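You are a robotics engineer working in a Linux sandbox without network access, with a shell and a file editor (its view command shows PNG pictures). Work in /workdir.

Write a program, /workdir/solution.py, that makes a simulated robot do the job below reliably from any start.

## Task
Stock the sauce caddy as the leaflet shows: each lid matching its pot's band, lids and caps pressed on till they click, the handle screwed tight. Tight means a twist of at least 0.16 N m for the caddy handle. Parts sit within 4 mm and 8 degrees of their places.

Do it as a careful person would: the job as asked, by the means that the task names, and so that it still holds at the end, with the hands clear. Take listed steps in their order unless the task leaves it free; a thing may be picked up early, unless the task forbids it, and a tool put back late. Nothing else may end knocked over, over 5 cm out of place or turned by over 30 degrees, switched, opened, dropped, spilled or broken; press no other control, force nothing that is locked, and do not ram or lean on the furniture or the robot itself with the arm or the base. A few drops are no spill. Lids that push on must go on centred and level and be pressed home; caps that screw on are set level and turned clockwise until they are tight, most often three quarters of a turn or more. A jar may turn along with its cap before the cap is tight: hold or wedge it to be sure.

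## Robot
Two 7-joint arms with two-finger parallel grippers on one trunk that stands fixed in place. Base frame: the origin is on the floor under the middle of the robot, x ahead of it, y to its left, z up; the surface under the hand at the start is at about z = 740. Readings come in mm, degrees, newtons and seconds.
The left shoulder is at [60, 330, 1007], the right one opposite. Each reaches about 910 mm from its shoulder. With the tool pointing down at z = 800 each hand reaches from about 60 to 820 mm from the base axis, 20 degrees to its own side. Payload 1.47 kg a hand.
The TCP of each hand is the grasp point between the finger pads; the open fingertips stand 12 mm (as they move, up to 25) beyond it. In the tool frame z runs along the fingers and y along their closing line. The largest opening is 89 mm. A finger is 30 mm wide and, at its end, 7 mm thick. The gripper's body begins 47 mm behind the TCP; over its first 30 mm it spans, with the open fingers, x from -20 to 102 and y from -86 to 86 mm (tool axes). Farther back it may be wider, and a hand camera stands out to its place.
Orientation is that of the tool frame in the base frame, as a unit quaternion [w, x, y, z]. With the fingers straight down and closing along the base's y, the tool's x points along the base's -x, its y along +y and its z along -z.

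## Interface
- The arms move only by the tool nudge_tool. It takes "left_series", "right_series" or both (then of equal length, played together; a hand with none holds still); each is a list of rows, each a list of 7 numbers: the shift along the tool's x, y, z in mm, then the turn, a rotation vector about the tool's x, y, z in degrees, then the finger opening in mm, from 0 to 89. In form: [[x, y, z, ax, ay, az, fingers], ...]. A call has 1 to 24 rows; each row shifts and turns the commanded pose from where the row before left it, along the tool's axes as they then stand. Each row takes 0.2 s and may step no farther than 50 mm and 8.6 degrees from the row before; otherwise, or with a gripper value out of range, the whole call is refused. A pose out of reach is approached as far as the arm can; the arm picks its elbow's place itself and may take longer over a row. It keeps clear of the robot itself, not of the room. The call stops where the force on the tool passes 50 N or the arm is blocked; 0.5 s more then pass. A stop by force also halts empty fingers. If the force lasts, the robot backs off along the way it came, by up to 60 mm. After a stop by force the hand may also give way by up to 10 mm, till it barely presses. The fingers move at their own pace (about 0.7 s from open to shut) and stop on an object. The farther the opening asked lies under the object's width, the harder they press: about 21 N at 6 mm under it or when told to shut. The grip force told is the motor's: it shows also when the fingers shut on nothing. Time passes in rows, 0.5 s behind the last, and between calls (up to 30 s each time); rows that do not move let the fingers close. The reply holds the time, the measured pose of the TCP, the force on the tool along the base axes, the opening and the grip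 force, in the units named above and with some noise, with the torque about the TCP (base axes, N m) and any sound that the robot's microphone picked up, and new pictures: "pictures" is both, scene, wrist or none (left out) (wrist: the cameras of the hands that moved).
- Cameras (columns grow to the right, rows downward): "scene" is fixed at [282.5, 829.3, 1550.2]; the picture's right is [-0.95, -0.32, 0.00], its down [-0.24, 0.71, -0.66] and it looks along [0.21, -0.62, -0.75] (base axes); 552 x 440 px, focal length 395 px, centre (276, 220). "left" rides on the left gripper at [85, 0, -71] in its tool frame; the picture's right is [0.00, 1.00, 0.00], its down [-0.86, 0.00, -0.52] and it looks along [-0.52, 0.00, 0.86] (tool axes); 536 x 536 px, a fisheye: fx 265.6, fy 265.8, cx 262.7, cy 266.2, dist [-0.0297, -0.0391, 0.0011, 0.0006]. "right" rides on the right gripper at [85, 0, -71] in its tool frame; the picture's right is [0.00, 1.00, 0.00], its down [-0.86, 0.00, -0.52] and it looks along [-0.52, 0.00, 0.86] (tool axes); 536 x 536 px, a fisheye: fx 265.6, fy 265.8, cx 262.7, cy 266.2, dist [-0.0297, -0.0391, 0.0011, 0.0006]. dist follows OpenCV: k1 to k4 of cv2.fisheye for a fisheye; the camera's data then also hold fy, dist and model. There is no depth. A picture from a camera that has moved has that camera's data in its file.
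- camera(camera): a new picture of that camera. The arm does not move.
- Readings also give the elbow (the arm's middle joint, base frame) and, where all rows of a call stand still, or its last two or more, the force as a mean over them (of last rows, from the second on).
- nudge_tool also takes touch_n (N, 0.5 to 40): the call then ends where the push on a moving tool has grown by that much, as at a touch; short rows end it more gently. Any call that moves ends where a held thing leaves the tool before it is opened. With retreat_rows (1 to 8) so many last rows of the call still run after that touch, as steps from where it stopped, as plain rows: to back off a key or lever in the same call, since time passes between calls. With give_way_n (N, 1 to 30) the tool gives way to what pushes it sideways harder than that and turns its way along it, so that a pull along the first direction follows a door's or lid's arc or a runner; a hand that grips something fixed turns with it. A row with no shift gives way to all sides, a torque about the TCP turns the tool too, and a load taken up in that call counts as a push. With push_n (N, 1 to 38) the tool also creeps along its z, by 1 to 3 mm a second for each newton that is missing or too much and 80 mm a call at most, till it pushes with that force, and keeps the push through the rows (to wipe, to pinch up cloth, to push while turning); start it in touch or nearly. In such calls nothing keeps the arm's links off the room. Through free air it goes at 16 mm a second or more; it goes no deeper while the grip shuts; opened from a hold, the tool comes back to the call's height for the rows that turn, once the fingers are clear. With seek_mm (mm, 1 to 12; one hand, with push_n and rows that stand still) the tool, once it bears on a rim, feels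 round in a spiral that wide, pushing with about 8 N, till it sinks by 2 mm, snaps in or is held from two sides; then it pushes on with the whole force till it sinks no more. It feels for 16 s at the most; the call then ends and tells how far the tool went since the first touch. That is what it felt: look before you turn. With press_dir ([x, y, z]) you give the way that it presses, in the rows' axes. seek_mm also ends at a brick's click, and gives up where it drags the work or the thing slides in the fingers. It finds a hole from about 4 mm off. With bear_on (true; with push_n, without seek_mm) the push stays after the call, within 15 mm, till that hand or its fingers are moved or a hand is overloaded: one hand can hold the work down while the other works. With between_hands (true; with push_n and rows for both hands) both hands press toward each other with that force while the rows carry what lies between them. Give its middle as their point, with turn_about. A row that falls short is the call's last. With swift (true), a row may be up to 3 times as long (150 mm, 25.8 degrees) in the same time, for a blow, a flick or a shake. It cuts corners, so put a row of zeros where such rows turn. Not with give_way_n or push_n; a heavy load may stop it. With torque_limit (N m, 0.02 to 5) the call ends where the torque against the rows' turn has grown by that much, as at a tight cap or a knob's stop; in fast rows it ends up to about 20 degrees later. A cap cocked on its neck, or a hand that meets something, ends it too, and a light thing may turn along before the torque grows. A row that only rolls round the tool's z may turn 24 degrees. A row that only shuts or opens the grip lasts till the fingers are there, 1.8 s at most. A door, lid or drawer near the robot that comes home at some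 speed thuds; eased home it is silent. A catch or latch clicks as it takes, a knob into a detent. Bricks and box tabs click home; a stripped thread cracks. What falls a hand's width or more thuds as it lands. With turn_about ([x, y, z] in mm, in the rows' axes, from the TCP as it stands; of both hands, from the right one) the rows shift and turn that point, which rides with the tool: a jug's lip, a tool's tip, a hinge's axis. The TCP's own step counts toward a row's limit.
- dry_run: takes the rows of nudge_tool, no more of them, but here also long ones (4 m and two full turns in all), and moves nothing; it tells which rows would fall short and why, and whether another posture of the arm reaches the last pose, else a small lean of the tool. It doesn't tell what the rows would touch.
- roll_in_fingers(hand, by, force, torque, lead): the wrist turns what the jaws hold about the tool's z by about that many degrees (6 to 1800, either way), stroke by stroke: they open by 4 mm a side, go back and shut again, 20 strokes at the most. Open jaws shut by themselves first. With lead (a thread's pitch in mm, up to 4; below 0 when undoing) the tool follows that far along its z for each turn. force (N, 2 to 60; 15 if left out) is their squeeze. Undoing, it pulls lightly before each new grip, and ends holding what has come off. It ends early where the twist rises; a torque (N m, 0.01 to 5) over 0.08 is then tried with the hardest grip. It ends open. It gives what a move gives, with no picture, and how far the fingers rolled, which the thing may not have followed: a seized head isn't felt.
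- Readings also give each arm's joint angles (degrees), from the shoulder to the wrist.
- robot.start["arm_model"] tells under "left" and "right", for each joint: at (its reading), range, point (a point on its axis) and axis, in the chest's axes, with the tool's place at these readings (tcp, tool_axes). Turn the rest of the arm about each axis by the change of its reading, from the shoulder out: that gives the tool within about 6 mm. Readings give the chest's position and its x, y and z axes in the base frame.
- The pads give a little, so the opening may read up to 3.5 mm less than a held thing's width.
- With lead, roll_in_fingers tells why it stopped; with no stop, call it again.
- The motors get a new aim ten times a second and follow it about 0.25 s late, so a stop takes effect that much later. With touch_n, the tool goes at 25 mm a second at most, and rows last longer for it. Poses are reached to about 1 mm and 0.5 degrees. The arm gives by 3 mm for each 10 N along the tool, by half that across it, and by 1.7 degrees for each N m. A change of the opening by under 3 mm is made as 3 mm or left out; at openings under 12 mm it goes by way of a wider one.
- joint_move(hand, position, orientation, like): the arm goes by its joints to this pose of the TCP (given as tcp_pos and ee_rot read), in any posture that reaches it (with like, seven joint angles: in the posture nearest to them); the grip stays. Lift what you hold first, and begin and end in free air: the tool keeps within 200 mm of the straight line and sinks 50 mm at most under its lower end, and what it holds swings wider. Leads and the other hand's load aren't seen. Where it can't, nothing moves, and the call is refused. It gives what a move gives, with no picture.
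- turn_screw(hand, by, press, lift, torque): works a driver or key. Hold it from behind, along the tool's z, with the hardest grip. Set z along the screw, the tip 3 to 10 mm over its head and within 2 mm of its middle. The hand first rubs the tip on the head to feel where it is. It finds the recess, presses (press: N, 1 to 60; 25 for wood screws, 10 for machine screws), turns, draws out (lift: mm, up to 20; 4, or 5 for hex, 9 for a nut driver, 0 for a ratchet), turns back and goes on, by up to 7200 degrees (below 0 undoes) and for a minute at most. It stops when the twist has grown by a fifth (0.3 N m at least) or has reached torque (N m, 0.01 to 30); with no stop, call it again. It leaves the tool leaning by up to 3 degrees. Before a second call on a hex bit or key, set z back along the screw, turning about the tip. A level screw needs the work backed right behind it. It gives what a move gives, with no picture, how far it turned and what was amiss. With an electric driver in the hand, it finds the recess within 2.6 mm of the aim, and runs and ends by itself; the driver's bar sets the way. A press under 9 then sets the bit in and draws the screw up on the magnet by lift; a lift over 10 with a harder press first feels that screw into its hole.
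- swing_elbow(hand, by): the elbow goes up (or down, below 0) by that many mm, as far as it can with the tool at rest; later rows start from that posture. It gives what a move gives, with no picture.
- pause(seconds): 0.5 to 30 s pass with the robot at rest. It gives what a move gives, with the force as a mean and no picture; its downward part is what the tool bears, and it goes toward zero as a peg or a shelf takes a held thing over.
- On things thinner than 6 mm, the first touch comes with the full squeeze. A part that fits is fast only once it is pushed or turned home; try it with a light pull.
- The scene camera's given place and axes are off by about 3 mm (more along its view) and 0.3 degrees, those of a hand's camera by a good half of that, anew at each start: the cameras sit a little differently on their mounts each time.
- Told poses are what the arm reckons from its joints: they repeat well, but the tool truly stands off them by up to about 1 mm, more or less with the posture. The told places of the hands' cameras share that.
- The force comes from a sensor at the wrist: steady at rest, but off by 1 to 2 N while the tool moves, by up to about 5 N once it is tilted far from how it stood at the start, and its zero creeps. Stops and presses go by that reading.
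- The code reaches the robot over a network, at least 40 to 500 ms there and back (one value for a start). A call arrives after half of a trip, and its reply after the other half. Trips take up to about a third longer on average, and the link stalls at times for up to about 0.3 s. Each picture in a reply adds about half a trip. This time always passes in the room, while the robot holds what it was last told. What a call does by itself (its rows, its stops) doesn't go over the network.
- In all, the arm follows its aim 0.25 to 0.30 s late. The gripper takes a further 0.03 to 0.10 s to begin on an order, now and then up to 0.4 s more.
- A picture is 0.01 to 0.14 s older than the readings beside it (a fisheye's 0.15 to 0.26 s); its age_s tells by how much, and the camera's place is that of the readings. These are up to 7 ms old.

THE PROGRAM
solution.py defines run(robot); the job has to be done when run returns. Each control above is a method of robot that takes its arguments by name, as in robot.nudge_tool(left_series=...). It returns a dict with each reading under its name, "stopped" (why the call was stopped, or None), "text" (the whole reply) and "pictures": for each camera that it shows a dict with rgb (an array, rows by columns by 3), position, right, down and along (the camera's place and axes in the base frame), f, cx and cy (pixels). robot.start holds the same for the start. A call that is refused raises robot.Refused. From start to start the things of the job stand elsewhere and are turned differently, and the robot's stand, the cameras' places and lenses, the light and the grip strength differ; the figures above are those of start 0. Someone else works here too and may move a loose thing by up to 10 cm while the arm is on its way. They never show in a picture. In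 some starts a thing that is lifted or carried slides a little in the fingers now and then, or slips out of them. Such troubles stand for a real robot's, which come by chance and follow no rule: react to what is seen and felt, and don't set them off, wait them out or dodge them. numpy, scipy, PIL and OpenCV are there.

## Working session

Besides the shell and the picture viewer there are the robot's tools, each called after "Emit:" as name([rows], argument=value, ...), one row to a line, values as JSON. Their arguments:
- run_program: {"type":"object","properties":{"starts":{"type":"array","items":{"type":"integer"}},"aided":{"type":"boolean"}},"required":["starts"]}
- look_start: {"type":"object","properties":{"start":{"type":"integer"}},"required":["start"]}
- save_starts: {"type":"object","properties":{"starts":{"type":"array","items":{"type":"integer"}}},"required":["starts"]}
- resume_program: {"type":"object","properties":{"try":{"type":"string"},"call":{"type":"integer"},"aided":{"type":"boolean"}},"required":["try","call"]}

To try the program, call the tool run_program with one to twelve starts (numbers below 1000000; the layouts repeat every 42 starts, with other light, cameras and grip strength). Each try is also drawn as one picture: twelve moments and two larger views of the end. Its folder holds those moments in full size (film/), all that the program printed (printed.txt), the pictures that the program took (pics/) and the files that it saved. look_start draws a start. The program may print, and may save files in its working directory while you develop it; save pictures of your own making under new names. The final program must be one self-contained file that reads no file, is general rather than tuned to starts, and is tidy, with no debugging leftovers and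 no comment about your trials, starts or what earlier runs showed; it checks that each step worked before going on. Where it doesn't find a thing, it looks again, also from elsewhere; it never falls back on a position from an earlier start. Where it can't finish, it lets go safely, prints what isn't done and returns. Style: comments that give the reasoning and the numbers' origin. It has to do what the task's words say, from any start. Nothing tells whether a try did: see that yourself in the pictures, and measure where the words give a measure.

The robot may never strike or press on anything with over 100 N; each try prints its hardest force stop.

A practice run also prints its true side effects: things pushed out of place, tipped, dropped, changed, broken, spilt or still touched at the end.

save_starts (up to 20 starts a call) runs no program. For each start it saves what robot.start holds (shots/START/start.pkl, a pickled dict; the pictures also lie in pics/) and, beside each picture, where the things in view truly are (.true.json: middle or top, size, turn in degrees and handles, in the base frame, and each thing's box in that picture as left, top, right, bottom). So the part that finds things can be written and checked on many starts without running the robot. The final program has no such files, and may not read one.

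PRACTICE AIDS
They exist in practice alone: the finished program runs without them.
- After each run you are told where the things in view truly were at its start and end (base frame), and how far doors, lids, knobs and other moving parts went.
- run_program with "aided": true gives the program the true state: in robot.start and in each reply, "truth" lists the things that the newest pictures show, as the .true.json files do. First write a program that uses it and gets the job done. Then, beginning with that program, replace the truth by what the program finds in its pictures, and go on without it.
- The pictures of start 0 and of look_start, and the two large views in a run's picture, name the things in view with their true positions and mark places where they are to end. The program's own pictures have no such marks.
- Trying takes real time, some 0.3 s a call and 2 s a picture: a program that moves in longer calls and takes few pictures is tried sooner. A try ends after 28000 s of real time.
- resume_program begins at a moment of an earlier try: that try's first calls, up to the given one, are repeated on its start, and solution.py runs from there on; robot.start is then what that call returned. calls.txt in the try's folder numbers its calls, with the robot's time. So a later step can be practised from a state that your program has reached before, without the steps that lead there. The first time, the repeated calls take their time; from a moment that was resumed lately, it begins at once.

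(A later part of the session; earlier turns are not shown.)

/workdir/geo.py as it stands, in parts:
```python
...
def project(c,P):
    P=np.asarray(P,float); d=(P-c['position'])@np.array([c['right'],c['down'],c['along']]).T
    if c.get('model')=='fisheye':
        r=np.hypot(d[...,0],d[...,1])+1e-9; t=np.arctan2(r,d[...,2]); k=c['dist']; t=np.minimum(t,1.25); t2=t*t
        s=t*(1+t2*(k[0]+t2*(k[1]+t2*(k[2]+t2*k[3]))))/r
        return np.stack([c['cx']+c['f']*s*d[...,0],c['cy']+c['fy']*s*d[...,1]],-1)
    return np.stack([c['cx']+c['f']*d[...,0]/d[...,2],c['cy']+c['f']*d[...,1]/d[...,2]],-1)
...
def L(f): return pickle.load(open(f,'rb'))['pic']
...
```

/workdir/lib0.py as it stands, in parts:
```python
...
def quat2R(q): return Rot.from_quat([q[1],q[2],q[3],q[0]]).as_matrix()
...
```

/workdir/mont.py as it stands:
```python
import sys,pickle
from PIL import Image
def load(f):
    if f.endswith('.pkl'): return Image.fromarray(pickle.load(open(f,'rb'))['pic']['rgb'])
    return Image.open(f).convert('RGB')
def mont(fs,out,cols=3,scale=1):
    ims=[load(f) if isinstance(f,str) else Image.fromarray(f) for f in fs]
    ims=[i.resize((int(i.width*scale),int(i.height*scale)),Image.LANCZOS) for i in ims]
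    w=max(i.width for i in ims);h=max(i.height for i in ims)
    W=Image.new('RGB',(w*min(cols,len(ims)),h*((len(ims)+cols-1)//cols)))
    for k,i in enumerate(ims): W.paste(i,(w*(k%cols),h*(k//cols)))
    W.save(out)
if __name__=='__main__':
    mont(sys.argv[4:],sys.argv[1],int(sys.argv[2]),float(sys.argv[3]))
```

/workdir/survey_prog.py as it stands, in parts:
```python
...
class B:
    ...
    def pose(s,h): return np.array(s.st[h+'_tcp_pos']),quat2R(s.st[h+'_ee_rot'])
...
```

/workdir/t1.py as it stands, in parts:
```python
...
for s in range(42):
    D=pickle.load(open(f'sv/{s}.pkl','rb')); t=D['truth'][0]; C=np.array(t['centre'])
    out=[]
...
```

```bash
cd /workdir && cat > src/00_head.py <<'E'
"""Stock the sauce caddy: pots, lids, shakers, cruets, caps and the handle, in the leaflet's order.

Every part is a body of revolution, so its pose is a foot point and an axis. Parts are found by
fitting their shapes and colours to the hand cameras' pictures. A small planner picks a grip that is
in reach and clear of the neighbours; a part that lies on its side, or that only the other arm can
take to its hole, is first set down on a free spot. Units: mm, degrees and newtons, in the base frame.
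"""
import cv2
import numpy as np
from scipy.optimize import least_squares
from scipy.spatial.transform import Rotation

# ---------------------------------------------------------------- geometry

UP = np.array([0.0, 0.0, 1.0])
DOWN = np.diag([-1.0, 1.0, -1.0])  # tool axes with the fingers down and the camera toward the robot


def unit(v):
    v = np.asarray(v, float)
    return v / np.maximum(np.linalg.norm(v, axis=-1, keepdims=True), 1e-9)


def norm(v):
    return np.linalg.norm(v, axis=-1)


def turn(axis, degrees):
    """Rotation matrix (or a stack of them) about a unit axis."""
    return Rotation.from_rotvec(np.radians(np.asarray(degrees, float))[..., None] * axis).as_matrix()


def turn_vector(matrix):
    return np.degrees(Rotation.from_matrix(matrix).as_rotvec())


def angle(a, b):
    return np.degrees(np.arccos(np.clip(np.sum(unit(a) * unit(b), -1), -1, 1)))


def level(degrees):
    """Horizontal unit vector(s) with this heading."""
    a = np.radians(degrees)
    return np.stack([np.cos(a), np.sin(a), 0 * a], -1)


def heading(v):
    return np.degrees(np.arctan2(v[..., 1], v[..., 0]))


def across(axis):
    """Two unit vectors square to the axis and to each other."""
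    other = np.where(np.abs(axis[..., 2:]) < 0.7, UP, [0.0, 1.0, 0.0])
    first = unit(np.cross(other, axis))
    return first, np.cross(axis, first)


def swing(a, b):
    """The smallest rotation that takes direction a to direction b."""
    pivot = np.cross(a, b)
    return turn(unit(pivot) if norm(pivot) > 1e-6 else across(a)[0], angle(a, b))

E
cat > t3.py <<'E'
# bundle adjust caddy geometry over many starts
exec(open('src/00_head.py').read())
import pickle,geo
from mont import mont
H0=np.array([(-111,74,22.5),(-45,74,18.5),(45,74,18.5),(111,74,22.5),(-111,2,27),(111,2,27),(-111,-72,27),(-37,-72,27),(37,-72,27),(111,-72,27)],float)
def cam(c,m):
    A=np.array([c['right'],c['down'],c['along']]); d=dict(c); A2=Rotation.from_rotvec(np.radians(m[3:6])).as_matrix().T@A
    d['position']=c['position']+m[:3]@A; d['right'],d['down'],d['along']=A2; return d
ang=np.arange(0,360,10.)
def pts(H,z,pose,grow=0): return ((np.c_[H[:,:2],np.full(len(H),z)][:,None]+(H[:,2,None,None]+grow)*level(ang)).reshape(-1,3))@turn(UP,pose[2]).T+[pose[0],pose[1],0]
def edges(c,H,z,pose,reach):
    uv=geo.project(c,pts(H,z,pose)); n=unit(geo.project(c,pts(H,z,pose,.5))-uv)
    t=np.roll(uv.reshape(10,-1,2),-1,1)-np.roll(uv.reshape(10,-1,2),1,1); t=unit(t.reshape(-1,2)); nn=np.c_[t[:,1],-t[:,0]]; n=nn*np.sign((nn*n).sum(1))[:,None]
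    st=np.arange(-reach-1,reach+1.01,.25); q=(uv[:,None]+st[:,None]*n[:,None]).astype(np.float32)
    g=cv2.GaussianBlur(c['rgb'].astype(np.float32).mean(2),(0,0),.7); p=cv2.remap(g,q[...,0],q[...,1],cv2.INTER_CUBIC)
    d=p[:,8:]-p[:,:-8]; k=d.argmax(1); off=st[4:-4][k]
    ok=(np.hypot(uv[:,0]-263,uv[:,1]-266)<250)&((uv[:,1]<295)|((abs(uv[:,0]-263)<80)&(uv[:,1]<400)))&(d.max(1)>12)&(abs(off)<reach-.2)
    return (uv+off[:,None]*n),n,ok
def fit(pics,ids,pose,free):
    x=np.r_[pose,np.zeros(12),761.5,H0.ravel()]; x0=x.copy()
    sig=np.r_[1e3,1e3,1e3,[1.5,1.5,2,.2,.2,.2]*2,[3 if free else .001]*31]
    for reach in (5,3,2):
        E=[edges(cam(c,x[3+6*i:9+6*i]),x[16:].reshape(-1,3),x[15],x[:3],reach) for c,i in zip(pics,ids)]
        def res(x):
            P=pts(x[16:].reshape(-1,3),x[15],x[:3])
            return np.concatenate([((geo.project(cam(c,x[3+6*i:9+6*i]),P)-e[0])*e[1]).sum(1)[e[2]] for c,i,e in zip(pics,ids,E)]+[(x-x0)/sig])
        r=least_squares(res,x,loss='soft_l1',f_scale=1); x=r.x
    return x,np.median(abs(r.fun))
np.set_printoptions(precision=2,suppress=True,linewidth=200)
if __name__=='__main__':
  X=[]
  for s in (0,2,3,4,6,7,8,9,10,12,13,15,16,17,19,20):
    D=pickle.load(open(f'sv/{s}.pkl','rb')); t=D['truth'][0]; I=[0,1,2,3,12,13]
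    pics=[D['pics'][i] for i in I]; ids=[i%2 for i in I]
    if s==8: pics+=[geo.L(f'runs/009_start8/c{i}.pkl') for i in range(3)]; ids+=[0]*3
    x,m=fit(pics,ids,[*t['centre'][:2],t['yaw']],True); X.append(x)
    print(s,round(m,2),x[:3]-[*t['centre'][:2],t['yaw']],x[3:15],x[15].round(1))
  X=np.array(X); print(X[:,15].mean(),X[:,16:].mean(0).reshape(-1,3),X[:,16:].std(0).max())
E
time python3 t3.py
```

```text
0 0.22 [ 2.05 -1.36  0.04] [ 1.7  -1.34 -0.56 -0.15 -0.1   0.02  0.65 -1.77 -3.2  -0.01  0.43  0.05] 761.4
2 0.22 [ 0.73  0.85 -0.11] [ 0.56 -0.24 -2.68 -0.04  0.11 -0.27  3.38  0.68  5.78  0.14 -0.07  0.05] 761.3
3 0.23 [ 0.36 -0.77  0.25] [ 1.26 -0.65  4.13 -0.24  0.05 -0.36 -0.25  1.58 -0.38 -0.01  0.26 -0.09] 762.7
4 0.22 [ 2.24 -0.04  0.42] [ 2.22  0.81  0.43 -0.14  0.09  0.1   2.    0.33  0.27  0.01  0.01 -0.1 ] 760.9
6 0.22 [ 0.51 -1.05 -0.31] [ 0.14  1.42  1.29  0.03 -0.12  0.04  2.09  0.43  1.17 -0.1   0.04 -0.13] 763.8
7 0.25 [ 0.07 -3.05  0.35] [ 1.24  0.41  1.02 -0.06  0.01 -0.22  3.86  1.99  2.47  0.07 -0.17 -0.17] 762.3
8 0.27 [3.1  0.02 0.28] [ 1.57 -0.12  1.83  0.06 -0.13 -0.02  0.92  4.01  3.31  0.45 -0.23  0.12] 761.9
9 0.24 [ 2.27 -0.87  0.21] [-0.87 -0.05 -1.32  0.07  0.24  0.31 -1.03 -0.74 -0.64  0.26  0.05  0.19] 759.3
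10 0.03 [0.45 0.7  0.02] [ 2.33 -1.37 -0.26 -0.01 -0.01 -0.15  1.57 -0.45 -2.15 -0.15 -0.05 -0.27] 761.7
12 0.23 [ 0.54  0.51 -0.61] [ 2.68 -1.28 -1.31 -0.24 -0.33  0.17  3.12 -0.18 -0.73  0.11 -0.01  0.01] 760.4
13 0.04 [ 1.94  0.77 -0.33] [ 0.3   0.83  1.09 -0.08  0.04 -0.23 -0.2   0.9   2.27 -0.14  0.12 -0.15] 763.0
15 0.22 [ 1.81 -0.8  -0.08] [ 0.93 -0.    1.25 -0.21  0.12 -0.07 -1.04  1.3   0.87  0.06 -0.05 -0.1 ] 762.2
16 0.04 [-0.29  0.45  0.09] [ 0.96 -0.29 -0.66 -0.12  0.01 -0.36 -1.8  -0.79  0.09 -0.13  0.16 -0.28] 762.7
17 0.24 [-0.34  1.22  0.03] [-0.94 -0.54  0.13 -0.07 -0.04  0.02  1.8   0.19 -0.42 -0.17  0.    0.18] 762.9
19 0.21 [-1.16  0.14 -0.22] [ 2.16 -0.52 -1.83 -0.2  -0.1   0.    3.51 -1.91 -0.21 -0.06 -0.06  0.03] 762.4
20 0.24 [ 1.29 -0.57  0.37] [ 0.35  0.48  0.91 -0.07  0.14 -0.15 -0.76  1.38  1.68  0.04  0.05  0.06] 762.0
761.9328484039972 [[-111.     74.02   20.15]
 [ -44.98   73.99   16.16]
 [  45.03   74.07   16.12]
 [ 111.05   74.06   20.15]
 [-111.02    2.01   24.7 ]
 [ 111.03    1.96   24.67]
 [-111.09  -72.07   24.62]
 [ -37.08  -72.05   24.64]
 [  37.01  -71.99   24.65]
 [ 111.05  -71.99   24.66]] 0.24549130270029193
real	0m9.165s
user	0m17.053s
sys	0m0.181s
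```

```bash
cd /workdir
cat > src/50_arm.py <<'E'
# ---------------------------------------------------------------- the arms


class Trouble(Exception):
    """A step did not work out; the part is looked at anew before it is tried again."""


class Chain:
    """Kinematics of one arm, for stacks of poses, from the model in robot.start."""

    EASY = np.array([0.0, 10, 0, 115, 0, 55, 0])  # elbow up, fingers down over the table
    SPARE = np.array([10, 6, 10, 6, 10, 6, 12])  # degrees kept from each joint's end

    def __init__(self, model, chest, chest_axes):
        self.at, self.range = np.array(model["at"]), np.array(model["range"])
        self.points = chest + np.array(model["point"]) @ chest_axes
        self.axes = unit(np.array(model["axis"]) @ chest_axes)
        self.tcp = chest + np.array(model["tcp"]) @ chest_axes
        self.tool = Rotation.from_matrix((np.array(model["tool_axes"]) @ chest_axes).T).as_matrix()
        self.shoulder = self.points[0]

    def forward(self, joints):
        """TCP, tool axes, and each joint's point and axis."""
        rot, shift = np.tile(np.eye(3), (len(joints), 1, 1)), np.zeros((len(joints), 3))
        points, axes = [], []
        for point, axis, change in zip(self.points, self.axes, (joints - self.at).T):
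            points.append(rot @ point + shift)
            axes.append(rot @ axis)
            rot = rot @ turn(axis, change)
            shift = points[-1] - rot @ point
        return rot @ self.tcp + shift, rot @ self.tool, np.stack(points, 1), np.stack(axes, 1)

    def solve(self, pos, rot):
        """Joint angles near the easy posture, and how awkward they are (inf: out of reach)."""
        pos, rot = np.reshape(pos, (-1, 3)), np.reshape(rot, (-1, 3, 3))
        easy = np.tile(self.EASY, (len(pos), 1))
        easy[:, 0] = heading(pos - 200 * rot[:, :, 2] - self.shoulder) * self.axes[0, 2]
        low, high = self.range[:, 0] + self.SPARE, self.range[:, 1] - self.SPARE
        joints = easy.copy()
        lever = 250.0  # mm that a radian of the tool's lean counts for: the length of wrist and hand
        for step in range(30):  # the last joint only rolls the tool, so it is set afterwards
            tcp, tool, points, axes = self.forward(joints)
            miss = np.concatenate([pos - tcp, lever * (rot[:, :, 2] - tool[:, :, 2])], 1)
            jac = np.concatenate([np.cross(axes, tcp[:, None] - points),
                                  lever * np.cross(axes, tool[:, None, :, 2])], 2)[:, :6]
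            pull = 3000 * 0.7 ** step * np.array([0.3, 0.1, 3, 0.1, 1, 0.1])
            want = (jac @ miss[..., None])[..., 0] + pull * np.radians(easy - joints)[:, :6]
            change = np.linalg.solve(jac @ jac.transpose(0, 2, 1) + np.diag(pull + 150), want[..., None])[..., 0]
            change *= np.minimum(1, 0.4 / (np.abs(change).max(1, keepdims=True) + 1e-9))
            joints[:, :6] = np.clip(joints[:, :6] + np.degrees(change), low[:6], high[:6])
        _, tool, points, axes = self.forward(joints)
        joints[:, 6] = np.degrees(np.arctan2(np.sum(np.cross(tool[:, :, 0], rot[:, :, 0]) * axes[:, 6], 1),
                                             np.sum(tool[:, :, 0] * rot[:, :, 0], 1)))
        stretch = norm(points[:, 5] - self.shoulder)  # 649 with the elbow straight
        awkward = (joints[:, 2] / 60) ** 2 + (joints[:, 4] / 90) ** 2 + (joints[:, 6] / 170) ** 6
        awkward += (np.maximum(stretch - 615, 0) / 25) ** 2
        reached = (norm(miss) < 1) & (np.abs(joints[:, 6]) < high[6]) & (stretch < 644)
        return joints, np.where(reached, awkward, np.inf)

E
cat > t4.py <<'E'
exec(open('src/00_head.py').read());exec(open('src/50_arm.py').read())
import pickle,time
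np.set_printoptions(precision=1,suppress=True,linewidth=200)
S=pickle.load(open('shots/0/start.pkl','rb'))
for h in ('left','right'):
    ch=Chain(S['arm_model'][h],np.array(S['chest position']),np.array(S['chest axes']))
    for s in (5,22,40):
        T=pickle.load(open(f'shots/{s}/start.pkl','rb')); p,R,pts,_=ch.forward(np.array([T[h+'_joint angles']])); print(p-T[h+'_tcp_pos'],turn_vector(R[0]@DOWN.T))
    q=np.tile(ch.EASY,(180,1)); q[:,3]=np.arange(180); d=norm(ch.forward(q)[2][:,5]-ch.shoulder); print(d.max(),d.argmax())
for z in (775,900,1050):
  r=np.array([120,170,220,400,600,690,705,715,725]); P=np.c_[60+r,0*r-330,0*r+z]
  t=time.time(); q,c=ch.solve(P,np.tile(turn(UP,170)@DOWN,(len(r),1,1))); print(time.time()-t); print(np.c_[r,q,c])
for r in (250,400,550,700):
  R=turn(level(np.arange(0,360,45.)),45*np.ones(8))@turn(UP,180)@DOWN
  q,c=ch.solve(np.tile([60+r,-330,780],(8,1)),R); print(r); print(np.c_[heading(R[:,:,2]),q,c])
t=time.time(); ch.solve(np.tile([460,-330,780],(400,1)),np.tile(R,(50,1,1))); print(time.time()-t)
E
python3 t4.py
```

```text
[[-0.2  0.3 -0. ]] [0.  0.  0.1]
[[-0.3 -0.8 -0.1]] [ 0.   0.  -0.1]
[[ 0.2 -0.4  0.5]] [-0.1 -0.1  0.1]
648.7506070387914 23
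[[-0.1 -0.2  0.3]] [ 0.  -0.1 -0.3]
[[-0.  -0.3 -0.3]] [-0. -0. -0.]
[[-0.  -0.5 -0.4]] [ 0.   0.  -0.1]
648.8689531324983 23
0.007405757904052734
[[ 120.     0.1 -110.     0.   175.     0.   103.7   10.3    inf]
 [ 170.     0.1  -79.3   -0.   175.     0.    64.    10.7    inf]
 [ 220.     0.1  -25.9   -0.   175.     0.    26.9   10.1    inf]
 [ 400.     0.     8.6    0.   143.6    0.    27.8   10.     0. ]
 [ 600.     0.    38.5    0.    95.4    0.    46.1   10.     0. ]
 [ 690.     0.    57.9    0.    60.7    0.    61.4   10.     0. ]
 [ 705.     0.    63.1    0.    51.3    0.    65.6   10.     0.3]
 [ 715.     0.    67.7    0.    42.8   -0.    69.5   10.     0.9]
 [ 725.     0.    78.     0.    23.9   -0.    78.1   10.     inf]]
0.00738978385925293
[[120.    0.1 -91.7   0.  175.    0.   93.2  10.1   inf]
 [170.    0.1 -69.9   0.  174.3   0.   75.6  10.1   0. ]
 [220.    0.  -51.6  -0.  168.1   0.   63.6  10.    0. ]
 [400.    0.   -8.2  -0.  137.6   0.   50.6  10.    0. ]
 [600.    0.   28.3   0.   89.8   0.   61.9  10.    0. ]
 [690.    0.   51.8   0.   50.9   0.   77.3  10.    0.3]
 [705.    0.   59.9   0.   36.5  -0.   83.6  10.    inf]
 [715.   -0.   67.5   0.1  22.9  -0.1  89.   10.    inf]
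 [725.   -0.   71.9   0.1  15.1  -0.1  92.4  10.    inf]]
0.007212400436401367
[[120.    0.1 -74.4   0.  149.9   0.  104.5  10.1   0. ]
 [170.    0.  -63.5   0.  147.6   0.   95.9  10.1   0. ]
 [220.    0.  -52.4   0.  143.7   0.   88.7  10.    0. ]
 [400.    0.  -15.4  -0.  119.2   0.   76.2  10.    0. ]
 [600.    0.   26.2   0.   68.4   0.   85.5  10.    0. ]
 [690.   -0.   59.6   0.1  13.5  -0.1 105.8  10.    inf]
 [705.    0.   61.    0.1  11.8  -0.1 105.5  10.    inf]
 [715.    0.   61.1   0.1  12.3  -0.1 104.6  10.    inf]
 [725.   -0.   56.6   0.2  21.2  -0.2  98.1  10.1   inf]]
250
[[  90.   -29.6    1.8    0.4  157.6   47.2   57.2  -68.6    0.3]
 [ 135.   -18.1   13.2    1.2  140.6   20.7   68.8  -31.9    0.1]
 [ 180.     0.    17.4    0.   133.8    0.    73.9    0.     0. ]
 [-135.    18.1   13.3   -1.2  140.6  -20.7   68.9   31.9    0.1]
 [ -90.    29.7    1.9   -0.4  157.6  -47.1   57.3   68.6    0.3]
 [ -45.    24.   -16.3    1.8  175.   -89.5   41.4  106.4    inf]
 [  -0.     1.2 -110.    -1.5  175.    -2.5   73.     1.1    inf]
 [  45.   -23.9  -16.3   -1.8  175.    89.6   41.4 -106.4    inf]]
400
[[  90.   -23.9   20.2    4.4  131.4   49.3   58.5  -57.6    0.3]
 [ 135.   -15.4   33.5    3.   107.6   21.2   79.5  -24.     0.1]
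 [ 180.     0.    39.4    0.    96.4    0.    89.2    0.     0. ]
 [-135.    15.4   33.5   -3.   107.6  -21.2   79.5   24.     0.1]
 [ -90.    24.    20.2   -4.4  131.3  -49.3   58.5   57.6    0.3]
 [ -45.    14.2    7.5   -1.5  150.9  -98.6   37.   104.1    1.3]
 [  -0.     0.    24.4   -0.   167.9    0.   -57.3    0.     0. ]
 [  45.   -14.1    7.5    1.5  150.9   98.7   37.  -104.1    1.3]]
550
[[  90.   -22.1   40.4    8.4   98.6   43.2   63.2  -42.9    0.2]
 [ 135.   -13.4   63.3    5.1   54.7   20.   100.   -12.9    0.2]
 [ 180.    -0.    82.6    0.1   17.4   -0.1  124.3    0.     inf]
 [-135.    13.4   63.3   -5.1   54.6  -20.   100.    12.9    0.2]
 [ -90.    22.2   40.4   -8.4   98.6  -43.1   63.2   42.9    0.2]
 [ -45.    14.5   26.4   -7.1  123.1  -88.7   31.7   88.7    1. ]
 [  -0.     0.    31.5   -0.   140.6    0.   -37.1    0.     0. ]
 [  45.   -14.5   26.4    7.1  123.1   88.7   31.7  -88.7    1. ]]
700
[[  90.   -16.3   81.    11.2   26.8   32.5   85.4  -19.9    inf]
 [ 135.   -12.5   85.4   17.1   14.6    8.5  111.3   -4.9    inf]
 [ 180.    -0.    83.2    0.1   14.8   -0.1  119.8    0.     inf]
 [-135.    12.5   85.4  -16.9   14.7   -8.6  111.3    4.9    inf]
 [ -90.    16.3   81.1  -11.2   26.6  -32.5   85.5   19.9    inf]
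 [ -45.    19.3   48.4  -17.6   90.5  -58.9   26.9   60.9    0.5]
 [  -0.     0.    46.3   -0.   106.9    0.   -18.2    0.     0. ]
 [  45.   -19.3   48.4   17.6   90.5   58.9   26.8  -60.8    0.5]]
0.038884639739990234
```

```bash
cd /workdir && sed -i 's/SPARE = np.array(\[10, 6, 10, 6, 10, 6, 12\])/SPARE = np.array([10, 6, 10, 3, 10, 6, 12])/' src/50_arm.py && cat > build.py <<'E'
import glob,sys
# python3 build.py [extra files]: concatenates src/*.py and extras into solution.py
parts=[open(f).read().rstrip('\n') for f in sorted(glob.glob('/workdir/src/*.py'))+sys.argv[1:]]
open('/workdir/solution.py','w').write('\n\n\n'.join(parts)+'\n')
E
mkdir -p dev && cat > dev/cal.py <<'E'
import pickle
def run(robot):
    S=robot.start; C=np.array(S['truth'][0]['centre']); out=[]
    ch={h:Chain(S['arm_model'][h],np.array(S['chest position']),np.array(S['chest axes'])) for h in('left','right')}
    def go(h,p,R):
        q,c=ch[h].solve(p,R)
        if not np.isfinite(c[0]): print('unreach',h,p); return None
        x,y,z,w=Rotation.from_matrix(R).as_quat()
        try: r=robot.joint_move(hand=h,position=list(map(float,p)),orientation=[w,x,y,z],like=q[0].tolist())
        except robot.Refused as e: print('refused',e); return None
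        d=np.abs(np.array(r[h+'_joint angles'])-q[0]).max()
        if d>3 or r['stopped']: print(r['time_s'],r['stopped'],d)
        return r
    park=lambda h,s: go(h,np.array([330,520*s,1080.]),turn(UP,180)@DOWN)
    park('left',1);park('right',-1)
    for h,s in(('left',1),('right',-1)):
        az=heading(C-ch[h].shoulder)
        for yaw,z,d,w in((-135,1000,30,89),(-45,1000,30,70),(45,1000,30,56),(135,1000,30,40),(135,880,10,24),(45,880,10,12),(-45,880,10,0),(-135,880,10,89)):
            p=C-d*level(az+yaw); p[2]=z
            if go(h,p,turn(UP,az+yaw+180)@DOWN) is None: continue
            r=robot.nudge_tool(**{h+'_series':[[0,0,0,0,0,0,w]]*2},pictures='wrist')
            out.append(dict(h=h,pic=r['pictures'][h],p=r[h+'_tcp_pos'],q=r[h+'_ee_rot'],w=r[h+'_width']))
        r=park(h,s)
    print(r['time_s'])
    pickle.dump({'v':out,'truth':S['truth']},open('cal.pkl','wb'))
E
python3 build.py dev/cal.py
```

```text
(no output)
```

Emit:
run_program(starts=[2,8,26], aided=true)

```text
start 2: the program ran to its end; ended at 79 s after 32 calls; force stops 0; side effects: none; picture: runs/014_start2/film.png
truly, at the start (base frame, mm): sauce caddy middle [617.0, 83.0, 760.0], turned -3.0 degrees; carrot pot middle [423.0, 388.0, 773.0], turned -114.0 degrees; celery pot middle [590.0, 336.0, 773.0], turned 166.0 degrees; onion pot middle [379.0, -227.0, 769.0], turned 38.0 degrees; garlic pot middle [511.0, -92.0, 770.0], turned -71.0 degrees; tomato pot middle [509.0, 221.0, 764.0], turned -3.0 degrees; walnut pot middle [470.0, -233.0, 773.0], turned -71.0 degrees; oil cruet middle [611.0, 421.0, 797.0], turned 156.0 degrees; vinegar cruet middle [738.0, -367.0, 787.0], turned -102.0 degrees; small salt shaker middle [528.0, 440.0, 783.0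], turned -117.0 degrees; small pepper shaker middle [598.0, -303.0, 783.0], turned 127.0 degrees; orange pot lid middle [565.0, 521.0, 754.0], turned -103.0 degrees; green pot lid middle [400.0, 275.0, 753.0], turned 166.0 degrees; white pot lid middle [603.0, -210.0, 756.0], turned -135.0 degrees; yellow pot lid middle [427.0, -125.0, 756.0], turned -171.0 degrees; red pot lid middle [453.0, 465.0, 756.0], turned 86.0 degrees
truly, at the end (base frame, mm): sauce caddy middle [617.0, 83.0, 760.0], turned -3.0 degrees; carrot pot middle [423.0, 388.0, 773.0], turned -114.0 degrees; celery pot middle [590.0, 336.0, 773.0], turned 166.0 degrees; onion pot middle [379.0, -227.0, 769.0], turned 38.0 degrees; garlic pot middle [511.0, -92.0, 770.0], turned -71.0 degrees; tomato pot middle [509.0, 221.0, 764.0], turned -3.0 degrees; walnut pot middle [470.0, -233.0, 773.0], turned -71.0 degrees; oil cruet middle [611.0, 421.0, 797.0], turned 156.0 degrees; vinegar cruet middle [738.0, -367.0, 787.0], turned -102.0 degrees; small salt shaker middle [528.0, 440.0, 783.0], turned -117.0 degrees; small pepper shaker middle [598.0, -303.0, 783.0], turned 127.0 degrees; orange pot lid middle [565.0, 521.0, 754.0], turned -103.0 degrees; green pot lid middle [400.0, 275.0, 753.0], turned 166.0 degrees; white pot lid middle [603.0, -210.0, 756.0], turned -135.0 degrees; yellow pot lid middle [427.0, -125.0, 756.0], turned -171.0 degrees; red pot lid middle [453.0, 465.0, 756.0], turned 86.0 degrees
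unreach right [ 621.40112758  112.67541198 1000.        ]
unreach right [ 646.67541198   78.59887242 1000.        ]
78.7

start 8: the program ran to its end; ended at 53 s after 24 calls; force stops 0; side effects: none; picture: runs/014_start8/film.png
truly, at the start (base frame, mm): sauce caddy middle [535.0, 194.0, 760.0], turned -91.0 degrees; carrot pot middle [385.0, 490.0, 773.0], turned -90.0 degrees; celery pot middle [468.0, 600.0, 773.0], turned -165.0 degrees; onion pot middle [354.0, -307.0, 764.0], turned -174.0 degrees; garlic pot middle [466.0, -25.0, 773.0], turned 15.0 degrees; tomato pot middle [480.0, 397.0, 773.0], turned 46.0 degrees; walnut pot middle [336.0, -178.0, 773.0], turned -89.0 degrees; oil cruet middle [718.0, 678.0, 760.0], turned 138.0 degrees; vinegar cruet middle [723.0, -213.0, 760.0], turned 89.0 degrees; small salt shaker middle [543.0, 530.0, 783.0], turned -90.0 degrees; small pepper shaker middle [513.0, -213.0, 783.0], turned -43.0 degrees; orange pot lid middle [553.0, 618.0, 755.0], turned -89.0 degrees; green pot lid middle [345.0, 387.0, 754.0], turned 117.0 degrees; white pot lid middle [449.0, -138.0, 756.0], turned -91.0 degrees; yellow pot lid middle [360.0, -9.0, 755.0], turned -11.0 degrees; red pot lid middle [364.0, 587.0, 756.0], turned 80.0 degrees
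truly, at the end (base frame, mm): sauce caddy middle [535.0, 194.0, 760.0], turned -91.0 degrees; carrot pot middle [385.0, 490.0, 773.0], turned -90.0 degrees; celery pot middle [468.0, 600.0, 773.0], turned -165.0 degrees; onion pot middle [354.0, -307.0, 764.0], turned -174.0 degrees; garlic pot middle [466.0, -25.0, 773.0], turned 15.0 degrees; tomato pot middle [480.0, 397.0, 773.0], turned 46.0 degrees; walnut pot middle [336.0, -178.0, 773.0], turned -89.0 degrees; oil cruet middle [718.0, 678.0, 760.0], turned 138.0 degrees; vinegar cruet middle [723.0, -213.0, 760.0], turned 89.0 degrees; small salt shaker middle [543.0, 530.0, 783.0], turned -90.0 degrees; small pepper shaker middle [513.0, -213.0, 783.0], turned -43.0 degrees; orange pot lid middle [553.0, 618.0, 755.0], turned -89.0 degrees; green pot lid middle [345.0, 387.0, 754.0], turned 117.0 degrees; white pot lid middle [449.0, -138.0, 756.0], turned -91.0 degrees; yellow pot lid middle [360.0, -9.0, 755.0], turned -11.0 degrees; red pot lid middle [364.0, 587.0, 756.0], turned 80.0 degrees
17.1 None 3.5979640000243616
27.8 None 3.8985694495543775
31.8 None 4.898569449554367
unreach right [ 533.5242839   223.96368238 1000.        ]
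unreach right [ 505.03631762  192.5242839  1000.        ]
unreach right [ 536.4757161   164.03631762 1000.        ]
unreach right [ 564.96368238  195.4757161  1000.        ]
unreach right [544.98789413 194.49190537 880.        ]
unreach right [534.50809463 203.98789413 880.        ]
53.4

start 26: the program ran to its end; ended at 85 s after 36 calls; force stops 0; side effects: none; picture: runs/014_start26/film.png
truly, at the start (base frame, mm): sauce caddy middle [500.0, 81.0, 760.0], turned -87.0 degrees; carrot pot middle [339.0, 394.0, 773.0], turned -92.0 degrees; celery pot middle [420.0, 471.0, 773.0], turned -92.0 degrees; onion pot middle [335.0, -310.0, 773.0], turned -90.0 degrees; garlic pot middle [413.0, -150.0, 773.0], turned -90.0 degrees; tomato pot middle [414.0, 311.0, 773.0], turned -92.0 degrees; walnut pot middle [305.0, -184.0, 773.0], turned -19.0 degrees; oil cruet middle [572.0, 359.0, 797.0], turned -141.0 degrees; vinegar cruet middle [644.0, -214.0, 787.0], turned 52.0 degrees; small salt shaker middle [485.0, 440.0, 783.0], turned 42.0 degrees; small pepper shaker middle [493.0, -270.0, 783.0], turned -90.0 degrees; orange pot lid middle [417.0, 391.0, 756.0], turned -92.0 degrees; green pot lid middle [306.0, 277.0, 753.0], turned -95.0 degrees; white pot lid middle [413.0, -230.0, 756.0], turned -90.0 degrees; yellow pot lid middle [309.0, -97.0, 752.0], turned -116.0 degrees; red pot lid middle [342.0, 474.0, 756.0], turned -92.0 degrees
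truly, at the end (base frame, mm): sauce caddy middle [500.0, 81.0, 760.0], turned -87.0 degrees; carrot pot middle [339.0, 394.0, 773.0], turned -92.0 degrees; celery pot middle [420.0, 471.0, 773.0], turned -92.0 degrees; onion pot middle [335.0, -310.0, 773.0], turned -90.0 degrees; garlic pot middle [413.0, -150.0, 773.0], turned -90.0 degrees; tomato pot middle [414.0, 311.0, 773.0], turned -92.0 degrees; walnut pot middle [305.0, -184.0, 773.0], turned -19.0 degrees; oil cruet middle [572.0, 359.0, 797.0], turned -141.0 degrees; vinegar cruet middle [644.0, -214.0, 787.0], turned 52.0 degrees; small salt shaker middle [485.0, 440.0, 783.0], turned 42.0 degrees; small pepper shaker middle [493.0, -270.0, 783.0], turned -90.0 degrees; orange pot lid middle [417.0, 391.0, 756.0], turned -92.0 degrees; green pot lid middle [306.0, 277.0, 753.0], turned -95.0 degrees; white pot lid middle [413.0, -230.0, 756.0], turned -90.0 degrees; yellow pot lid middle [309.0, -97.0, 752.0], turned -116.0 degrees; red pot lid middle [342.0, 474.0, 756.0], turned -92.0 degrees
34.9 None 3.9996578496206348
84.4
```

```bash
cd /workdir && cat > t5.py <<'E'
import t3
from t3 import *
def cam(c,m):
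    d=t3.cam(c,m); d['f']=c['f']*(1+m[6]/100); d['fy']=c['fy']*(1+m[6]/100+m[10]/100); d['cx']=c['cx']+m[7]; d['cy']=c['cy']+m[8]; d['dist']=np.array(c['dist'])+[m[9]/100,0,0,0]; return d
H=H0.copy(); H[:,2]=[20.5,16.5,16.5,20.5]+[25]*6
for s in (2,8,26):
  D=pickle.load(open(f'runs/014_start{s}/cal.pkl','rb')); t=D['truth'][0]
  print({k:v for k,v in D['v'][0]['pic'].items() if k in('f','fy','cx','cy','dist','age_s')})
  for h in ('left','right'):
    pics=[v['pic'] for v in D['v'] if v['h']==h]
    if len(pics)<4: continue
    for lens in (.0001,3):
      x0=np.r_[t['centre'][:2],t['yaw'],762,0,0,np.zeros(11)]; x=x0.copy(); sig=np.r_[1e3,1e3,1e3,.01,5,5,[5,5,5,1,1,1],[lens]*5]
      for reach in (6,3,2):
        E=[edges(cam(c,x[6:]),H,x[3],x[:3],reach) for c in pics]
        def res(x):
            P=pts(H,x[3],x[:3],x[4])
            return np.concatenate([(((geo.project(cam(c,x[6:]),P)-e[0])*e[1]).sum(1)+x[5])[e[2]]*3 for c,e in zip(pics,E)]+[(x-x0)/sig])
        r=least_squares(res,x,loss='soft_l1'); x=r.x
      print(s,h,round(np.median(abs(r.fun))/3,3),x-x0)
    # per view residual shift
    o=[]
    for c,e in zip(pics,E):
        f=lambda d:(((geo.project(cam(c,x[6:]),pts(H,x[3],x[:3]+[0,0,d[3]],x[4])+d[:3])-e[0])*e[1]).sum(1)+x[5])[e[2]]*3
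        r=least_squares(f,np.zeros(4),loss='soft_l1'); o.append(np.r_[r.x,np.median(abs(r.fun))/3])
    print(np.array(o).T)
D=pickle.load(open(f'runs/014_start26/cal.pkl','rb'))
mont([(255*(v['pic']['rgb'][260:470,40:500]/255)**.5).astype(np.uint8) for v in D['v'][:8]],'v/a.png',2,1.7); print([v['w'] for v in D['v'][:8]])
E
python3 t5.py
```

```text
{'f': 265.6, 'cx': 262.7, 'cy': 266.2, 'fy': 265.8, 'dist': array([-0.03, -0.04,  0.  ,  0.  ]), 'age_s': 0.25}
2 left 0.157 [ 0.41  0.36 -0.39 -0.    0.12 -0.18  0.84 -0.75 -3.39 -0.13 -0.05  0.01 -0.    0.    0.   -0.   -0.  ]
2 left 0.151 [ 0.41  0.36 -0.49 -0.    0.15 -0.21  1.07 -0.7  -3.5  -0.22  0.04  0.12  0.11  0.75  0.4  -0.09 -0.05]
[[ 0.11  0.1  -0.01 -0.    0.08 -0.06  0.03 -0.19]
 [ 0.36  0.11  0.22  0.16 -0.33 -0.04 -0.19 -0.1 ]
 [ 0.01 -0.14 -0.04 -0.33 -0.16 -0.12  0.25  0.11]
 [-0.    0.01  0.02  0.02 -0.02 -0.03  0.02 -0.02]
 [ 0.12  0.11  0.11  0.1   0.13  0.13  0.12  0.14]]
2 right 0.149 [ 0.29  2.39 -0.08  0.    0.18 -0.3   2.   -0.89  3.9  -0.07  0.01  0.02 -0.    0.    0.   -0.   -0.  ]
2 right 0.149 [ 0.3   2.39 -0.17  0.    0.19 -0.3   2.24 -0.88  4.21 -0.17  0.17  0.12 -0.08  1.03  0.38 -0.03 -0.04]
[[ 0.17 -0.1  -0.07  0.03 -0.07  0.1 ]
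 [-0.07 -0.18 -0.06  0.12 -0.16  0.12]
 [-0.19 -0.19 -0.1  -0.15  0.14  0.22]
 [-0.02 -0.02 -0.01  0.02  0.02  0.01]
 [ 0.12  0.12  0.13  0.14  0.13  0.13]]
{'f': 265.6, 'cx': 262.7, 'cy': 266.2, 'fy': 265.8, 'dist': array([-0.03, -0.04,  0.  ,  0.  ]), 'age_s': 0.23}
8 left 0.181 [ 3.06  0.38 -0.4   0.    0.17 -0.2   1.34 -1.49  1.51 -0.19 -0.28  0.56 -0.    0.    0.   -0.   -0.  ]
8 left 0.188 [ 3.06  0.37 -0.52  0.    0.17 -0.18  1.65 -1.67  1.97 -0.16 -0.17  0.67 -0.1   0.9  -0.35 -0.15 -0.05]
[[ 0.24 -0.03  0.18 -0.15  0.01 -0.07 -0.   -0.03]
 [ 0.18  0.15  0.05  0.17 -0.12 -0.02 -0.14 -0.05]
 [-0.18 -0.14 -0.04 -0.31  0.11 -0.02  0.15 -0.04]
 [ 0.03  0.02 -0.    0.01 -0.01  0.    0.   -0.02]
 [ 0.11  0.12  0.11  0.12  0.16  0.11  0.12  0.14]]
{'f': 265.6, 'cx': 262.7, 'cy': 266.2, 'fy': 265.8, 'dist': array([-0.03, -0.04,  0.  ,  0.  ]), 'age_s': 0.19}
26 left 0.211 [ 1.14  0.83 -0.09 -0.    0.2  -0.2   0.   -0.93  2.52 -0.14  0.01  0.28 -0.    0.    0.   -0.   -0.  ]
26 left 0.222 [ 1.14  0.82 -0.25 -0.    0.18 -0.16  0.4  -1.15  3.12 -0.04  0.16  0.44 -0.14  1.24 -0.69 -0.19 -0.04]
[[ 0.02 -0.23  0.01 -0.14  0.04 -0.01  0.06  0.05]
 [-0.37 -0.26 -0.28 -0.27  0.21  0.14  0.15  0.18]
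 [-0.12 -0.29 -0.1  -0.16  0.03 -0.07  0.05  0.13]
 [-0.01 -0.02  0.02 -0.02  0.03 -0.02 -0.01  0.03]
 [ 0.08  0.11  0.11  0.11  0.14  0.12  0.13  0.12]]
26 right 0.139 [ 0.82 -0.64 -0.69 -0.    0.19 -0.25  1.82 -0.03  0.42 -0.24 -0.03  0.41 -0.    0.    0.   -0.   -0.  ]
26 right 0.149 [ 0.82 -0.63 -0.75 -0.    0.19 -0.24  1.99 -0.16  0.68 -0.19  0.1   0.48 -0.01  0.8  -0.38 -0.15 -0.05]
[[ 0.07 -0.12 -0.09 -0.16  0.05  0.21  0.04 -0.01]
 [ 0.07 -0.14 -0.    0.02 -0.01 -0.07  0.18 -0.08]
 [-0.02  0.13 -0.11 -0.37 -0.09  0.04  0.09  0.08]
 [-0.01  0.01  0.03 -0.01  0.01  0.01 -0.   -0.01]
 [ 0.12  0.09  0.12  0.11  0.14  0.12  0.11  0.14]]
[88.8, 69.9, 56.1, 39.9, 23.9, 12.0, 0.0, 88.8]
```

View /workdir/v/a.png

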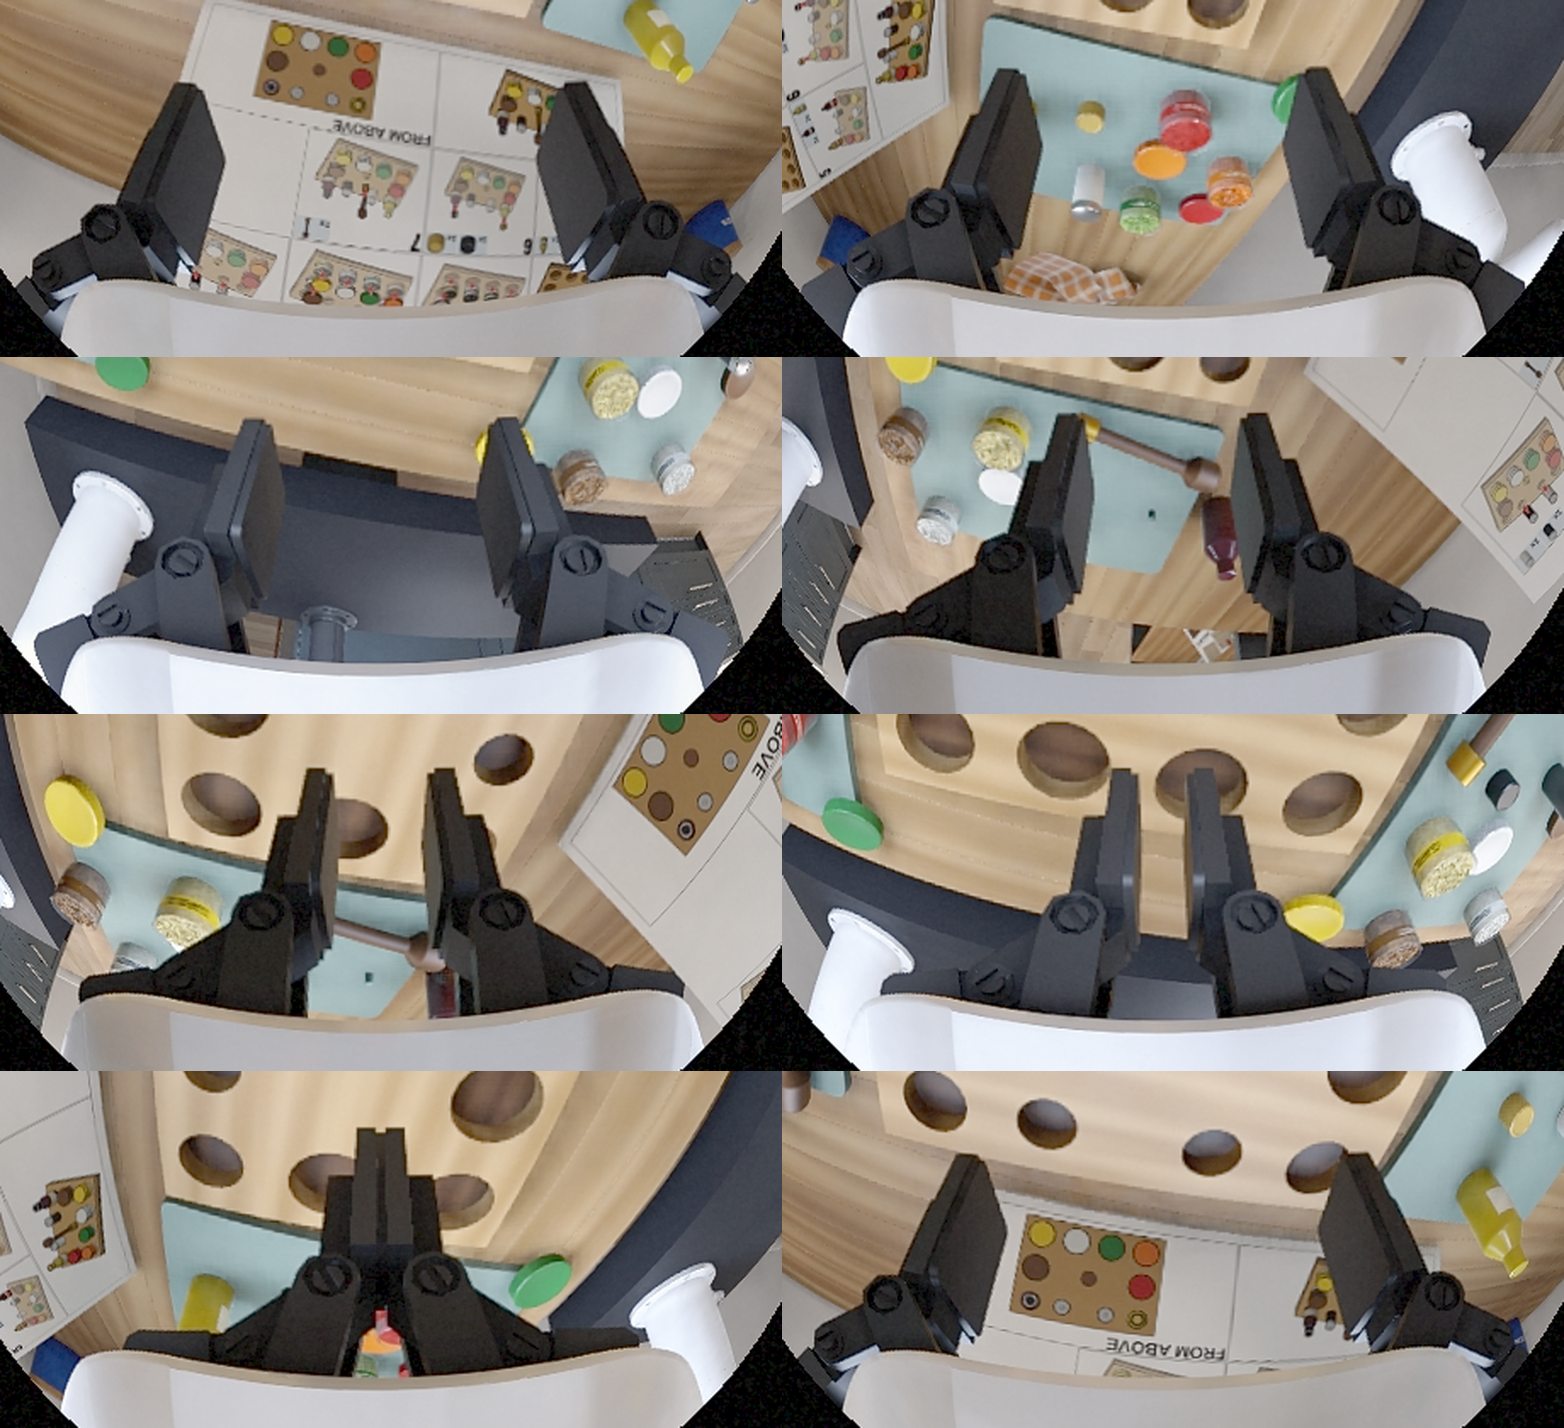

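```bash
cd /workdir && cat > t6.py <<'E'
import t3
from t3 import *
from lib0 import quat2R
H=H0.copy(); H[:,2]=[20.5,16.5,16.5,20.5]+[25]*6
for s in (2,8,26):
  D=pickle.load(open(f'runs/014_start{s}/cal.pkl','rb')); t=D['truth'][0]
  for h in ('left','right'):
    V=[v for v in D['v'] if v['h']==h]
    if len(V)<4: continue
    A=np.concatenate([np.c_[quat2R(v['q']),np.eye(3)] for v in V]); b=np.concatenate([v['pic']['position']-np.array(v['p']) for v in V])
    A=A[:,:5]; x=np.linalg.lstsq(A,b,rcond=None)[0]; print(s,h,'mount',x[:3],'world',x[3:],'res',abs(A@x-b).max())
    M=np.array([np.array([v['pic'][k] for k in('right','down','along')])@quat2R(v['q']) for v in V]); print('   ',np.array([turn_vector(m@M[0].T) for m in M]).std(0),np.degrees(np.arcsin(M.mean(0)[2,0])),M.mean(0)[0].round(4).tolist())
    print('   ',[(quat2R(v['q']).T@(v['pic']['position']-np.array(v['p']))).round(1).tolist() for v in V])
print(V[0]['p'],V[0]['q'],V[0]['pic']['position'].tolist(),V[0]['pic']['right'].tolist())
E
python3 t6.py
```

```text
2 left mount [ 85.16   0.08 -70.5 ] world [ 0.23 -0.99] res 0.3705748205811119
    [0.05 0.07 0.05] -31.146259455358177 [-0.0001, 1.0, 0.0007]
    [[85.1, -1.1, -70.7], [86.2, 0.3, -70.4], [85.0, 0.9, -70.7], [84.3, 0.0, -70.4], [83.8, 0.2, -70.3], [85.0, 1.0, -70.4], [86.1, 0.2, -70.6], [85.7, -0.9, -70.6]]
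2 right mount [ 85.14   0.05 -69.98] world [0.26 0.19] res 0.2869940428637392
    [0.06 0.06 0.08] -31.1372278814873 [-0.0, 1.0, -0.0]
    [[85.3, -0.3, -69.8], [85.4, 0.4, -70.0], [85.1, 0.2, -69.8], [85.4, 0.3, -70.3], [85.4, 0.1, -69.8], [84.8, -0.3, -70.2]]
8 left mount [ 85.    -0.1  -70.35] world [ 1.07 -0.1 ] res 0.4741631005548612
    [0.04 0.06 0.04] -31.130880769603884 [0.0008, 1.0, 0.0001]
    [[83.9, -0.7, -70.3], [85.5, -0.9, -70.1], [85.9, 0.6, -70.6], [84.8, 0.5, -70.1], [84.2, 0.8, -70.5], [86.0, 0.6, -70.2], [85.8, -0.9, -70.5], [83.9, -0.7, -70.5]]
26 left mount [ 85.03   0.1  -70.5 ] world [-0.54  0.73] res 0.35866396374824205
    [0.07 0.06 0.03] -31.134836596406494 [-0.0008, 1.0, 0.0002]
    [[85.4, 1.0, -70.6], [84.1, 0.6, -70.2], [84.9, -0.7, -70.5], [85.8, -0.3, -70.6], [85.8, -0.3, -70.7], [84.8, -0.8, -70.1], [84.1, 0.4, -70.5], [85.2, 0.9, -70.8]]
26 right mount [ 85.14  -0.04 -70.06] world [-0.   -0.32] res 0.27695205055454153
    [0.07 0.04 0.04] -31.12315015284647 [-0.0013, 1.0, -0.0002]
    [[85.6, -0.1, -70.0], [84.9, 0.2, -70.2], [84.9, 0.1, -70.1], [85.0, -0.4, -69.8], [85.2, -0.3, -70.0], [84.8, 0.1, -70.3], [85.1, 0.2, -69.9], [85.5, -0.1, -70.2]]
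[501.3, 111.5, 1000.3] [-0.001, -0.695, 0.719, -0.001] [498.5, 26.1, 1070.5] [-0.9994, 0.0349, 0.0005]
```

```bash
cd /workdir
python3 -c "
from geo import *
from mont import mont
o=[]
for f,u,v,r in (('pot_hover',263,275,65),('pot_over',263,305,85),('lid_over',263,300,85),('pot_in',263,305,85),('onion1',268,168,65),('salt0',263,272,60),('ycap0',259,245,35),('handle1',335,85,45),('handle1',205,228,50),('vin1',268,168,100),('oil1',222,272,70),('lid_on',263,290,85)):
    c=L(f'runs/009_start8/{f}.pkl'); o.append(cv2.resize((255*(c['rgb'][v-r:v+r,u-r:u+r]/255)**.75).astype(np.uint8),(440,440),interpolation=cv2.INTER_CUBIC))
mont(o,'v/a.png',4)"
```

```text
(no output)
```

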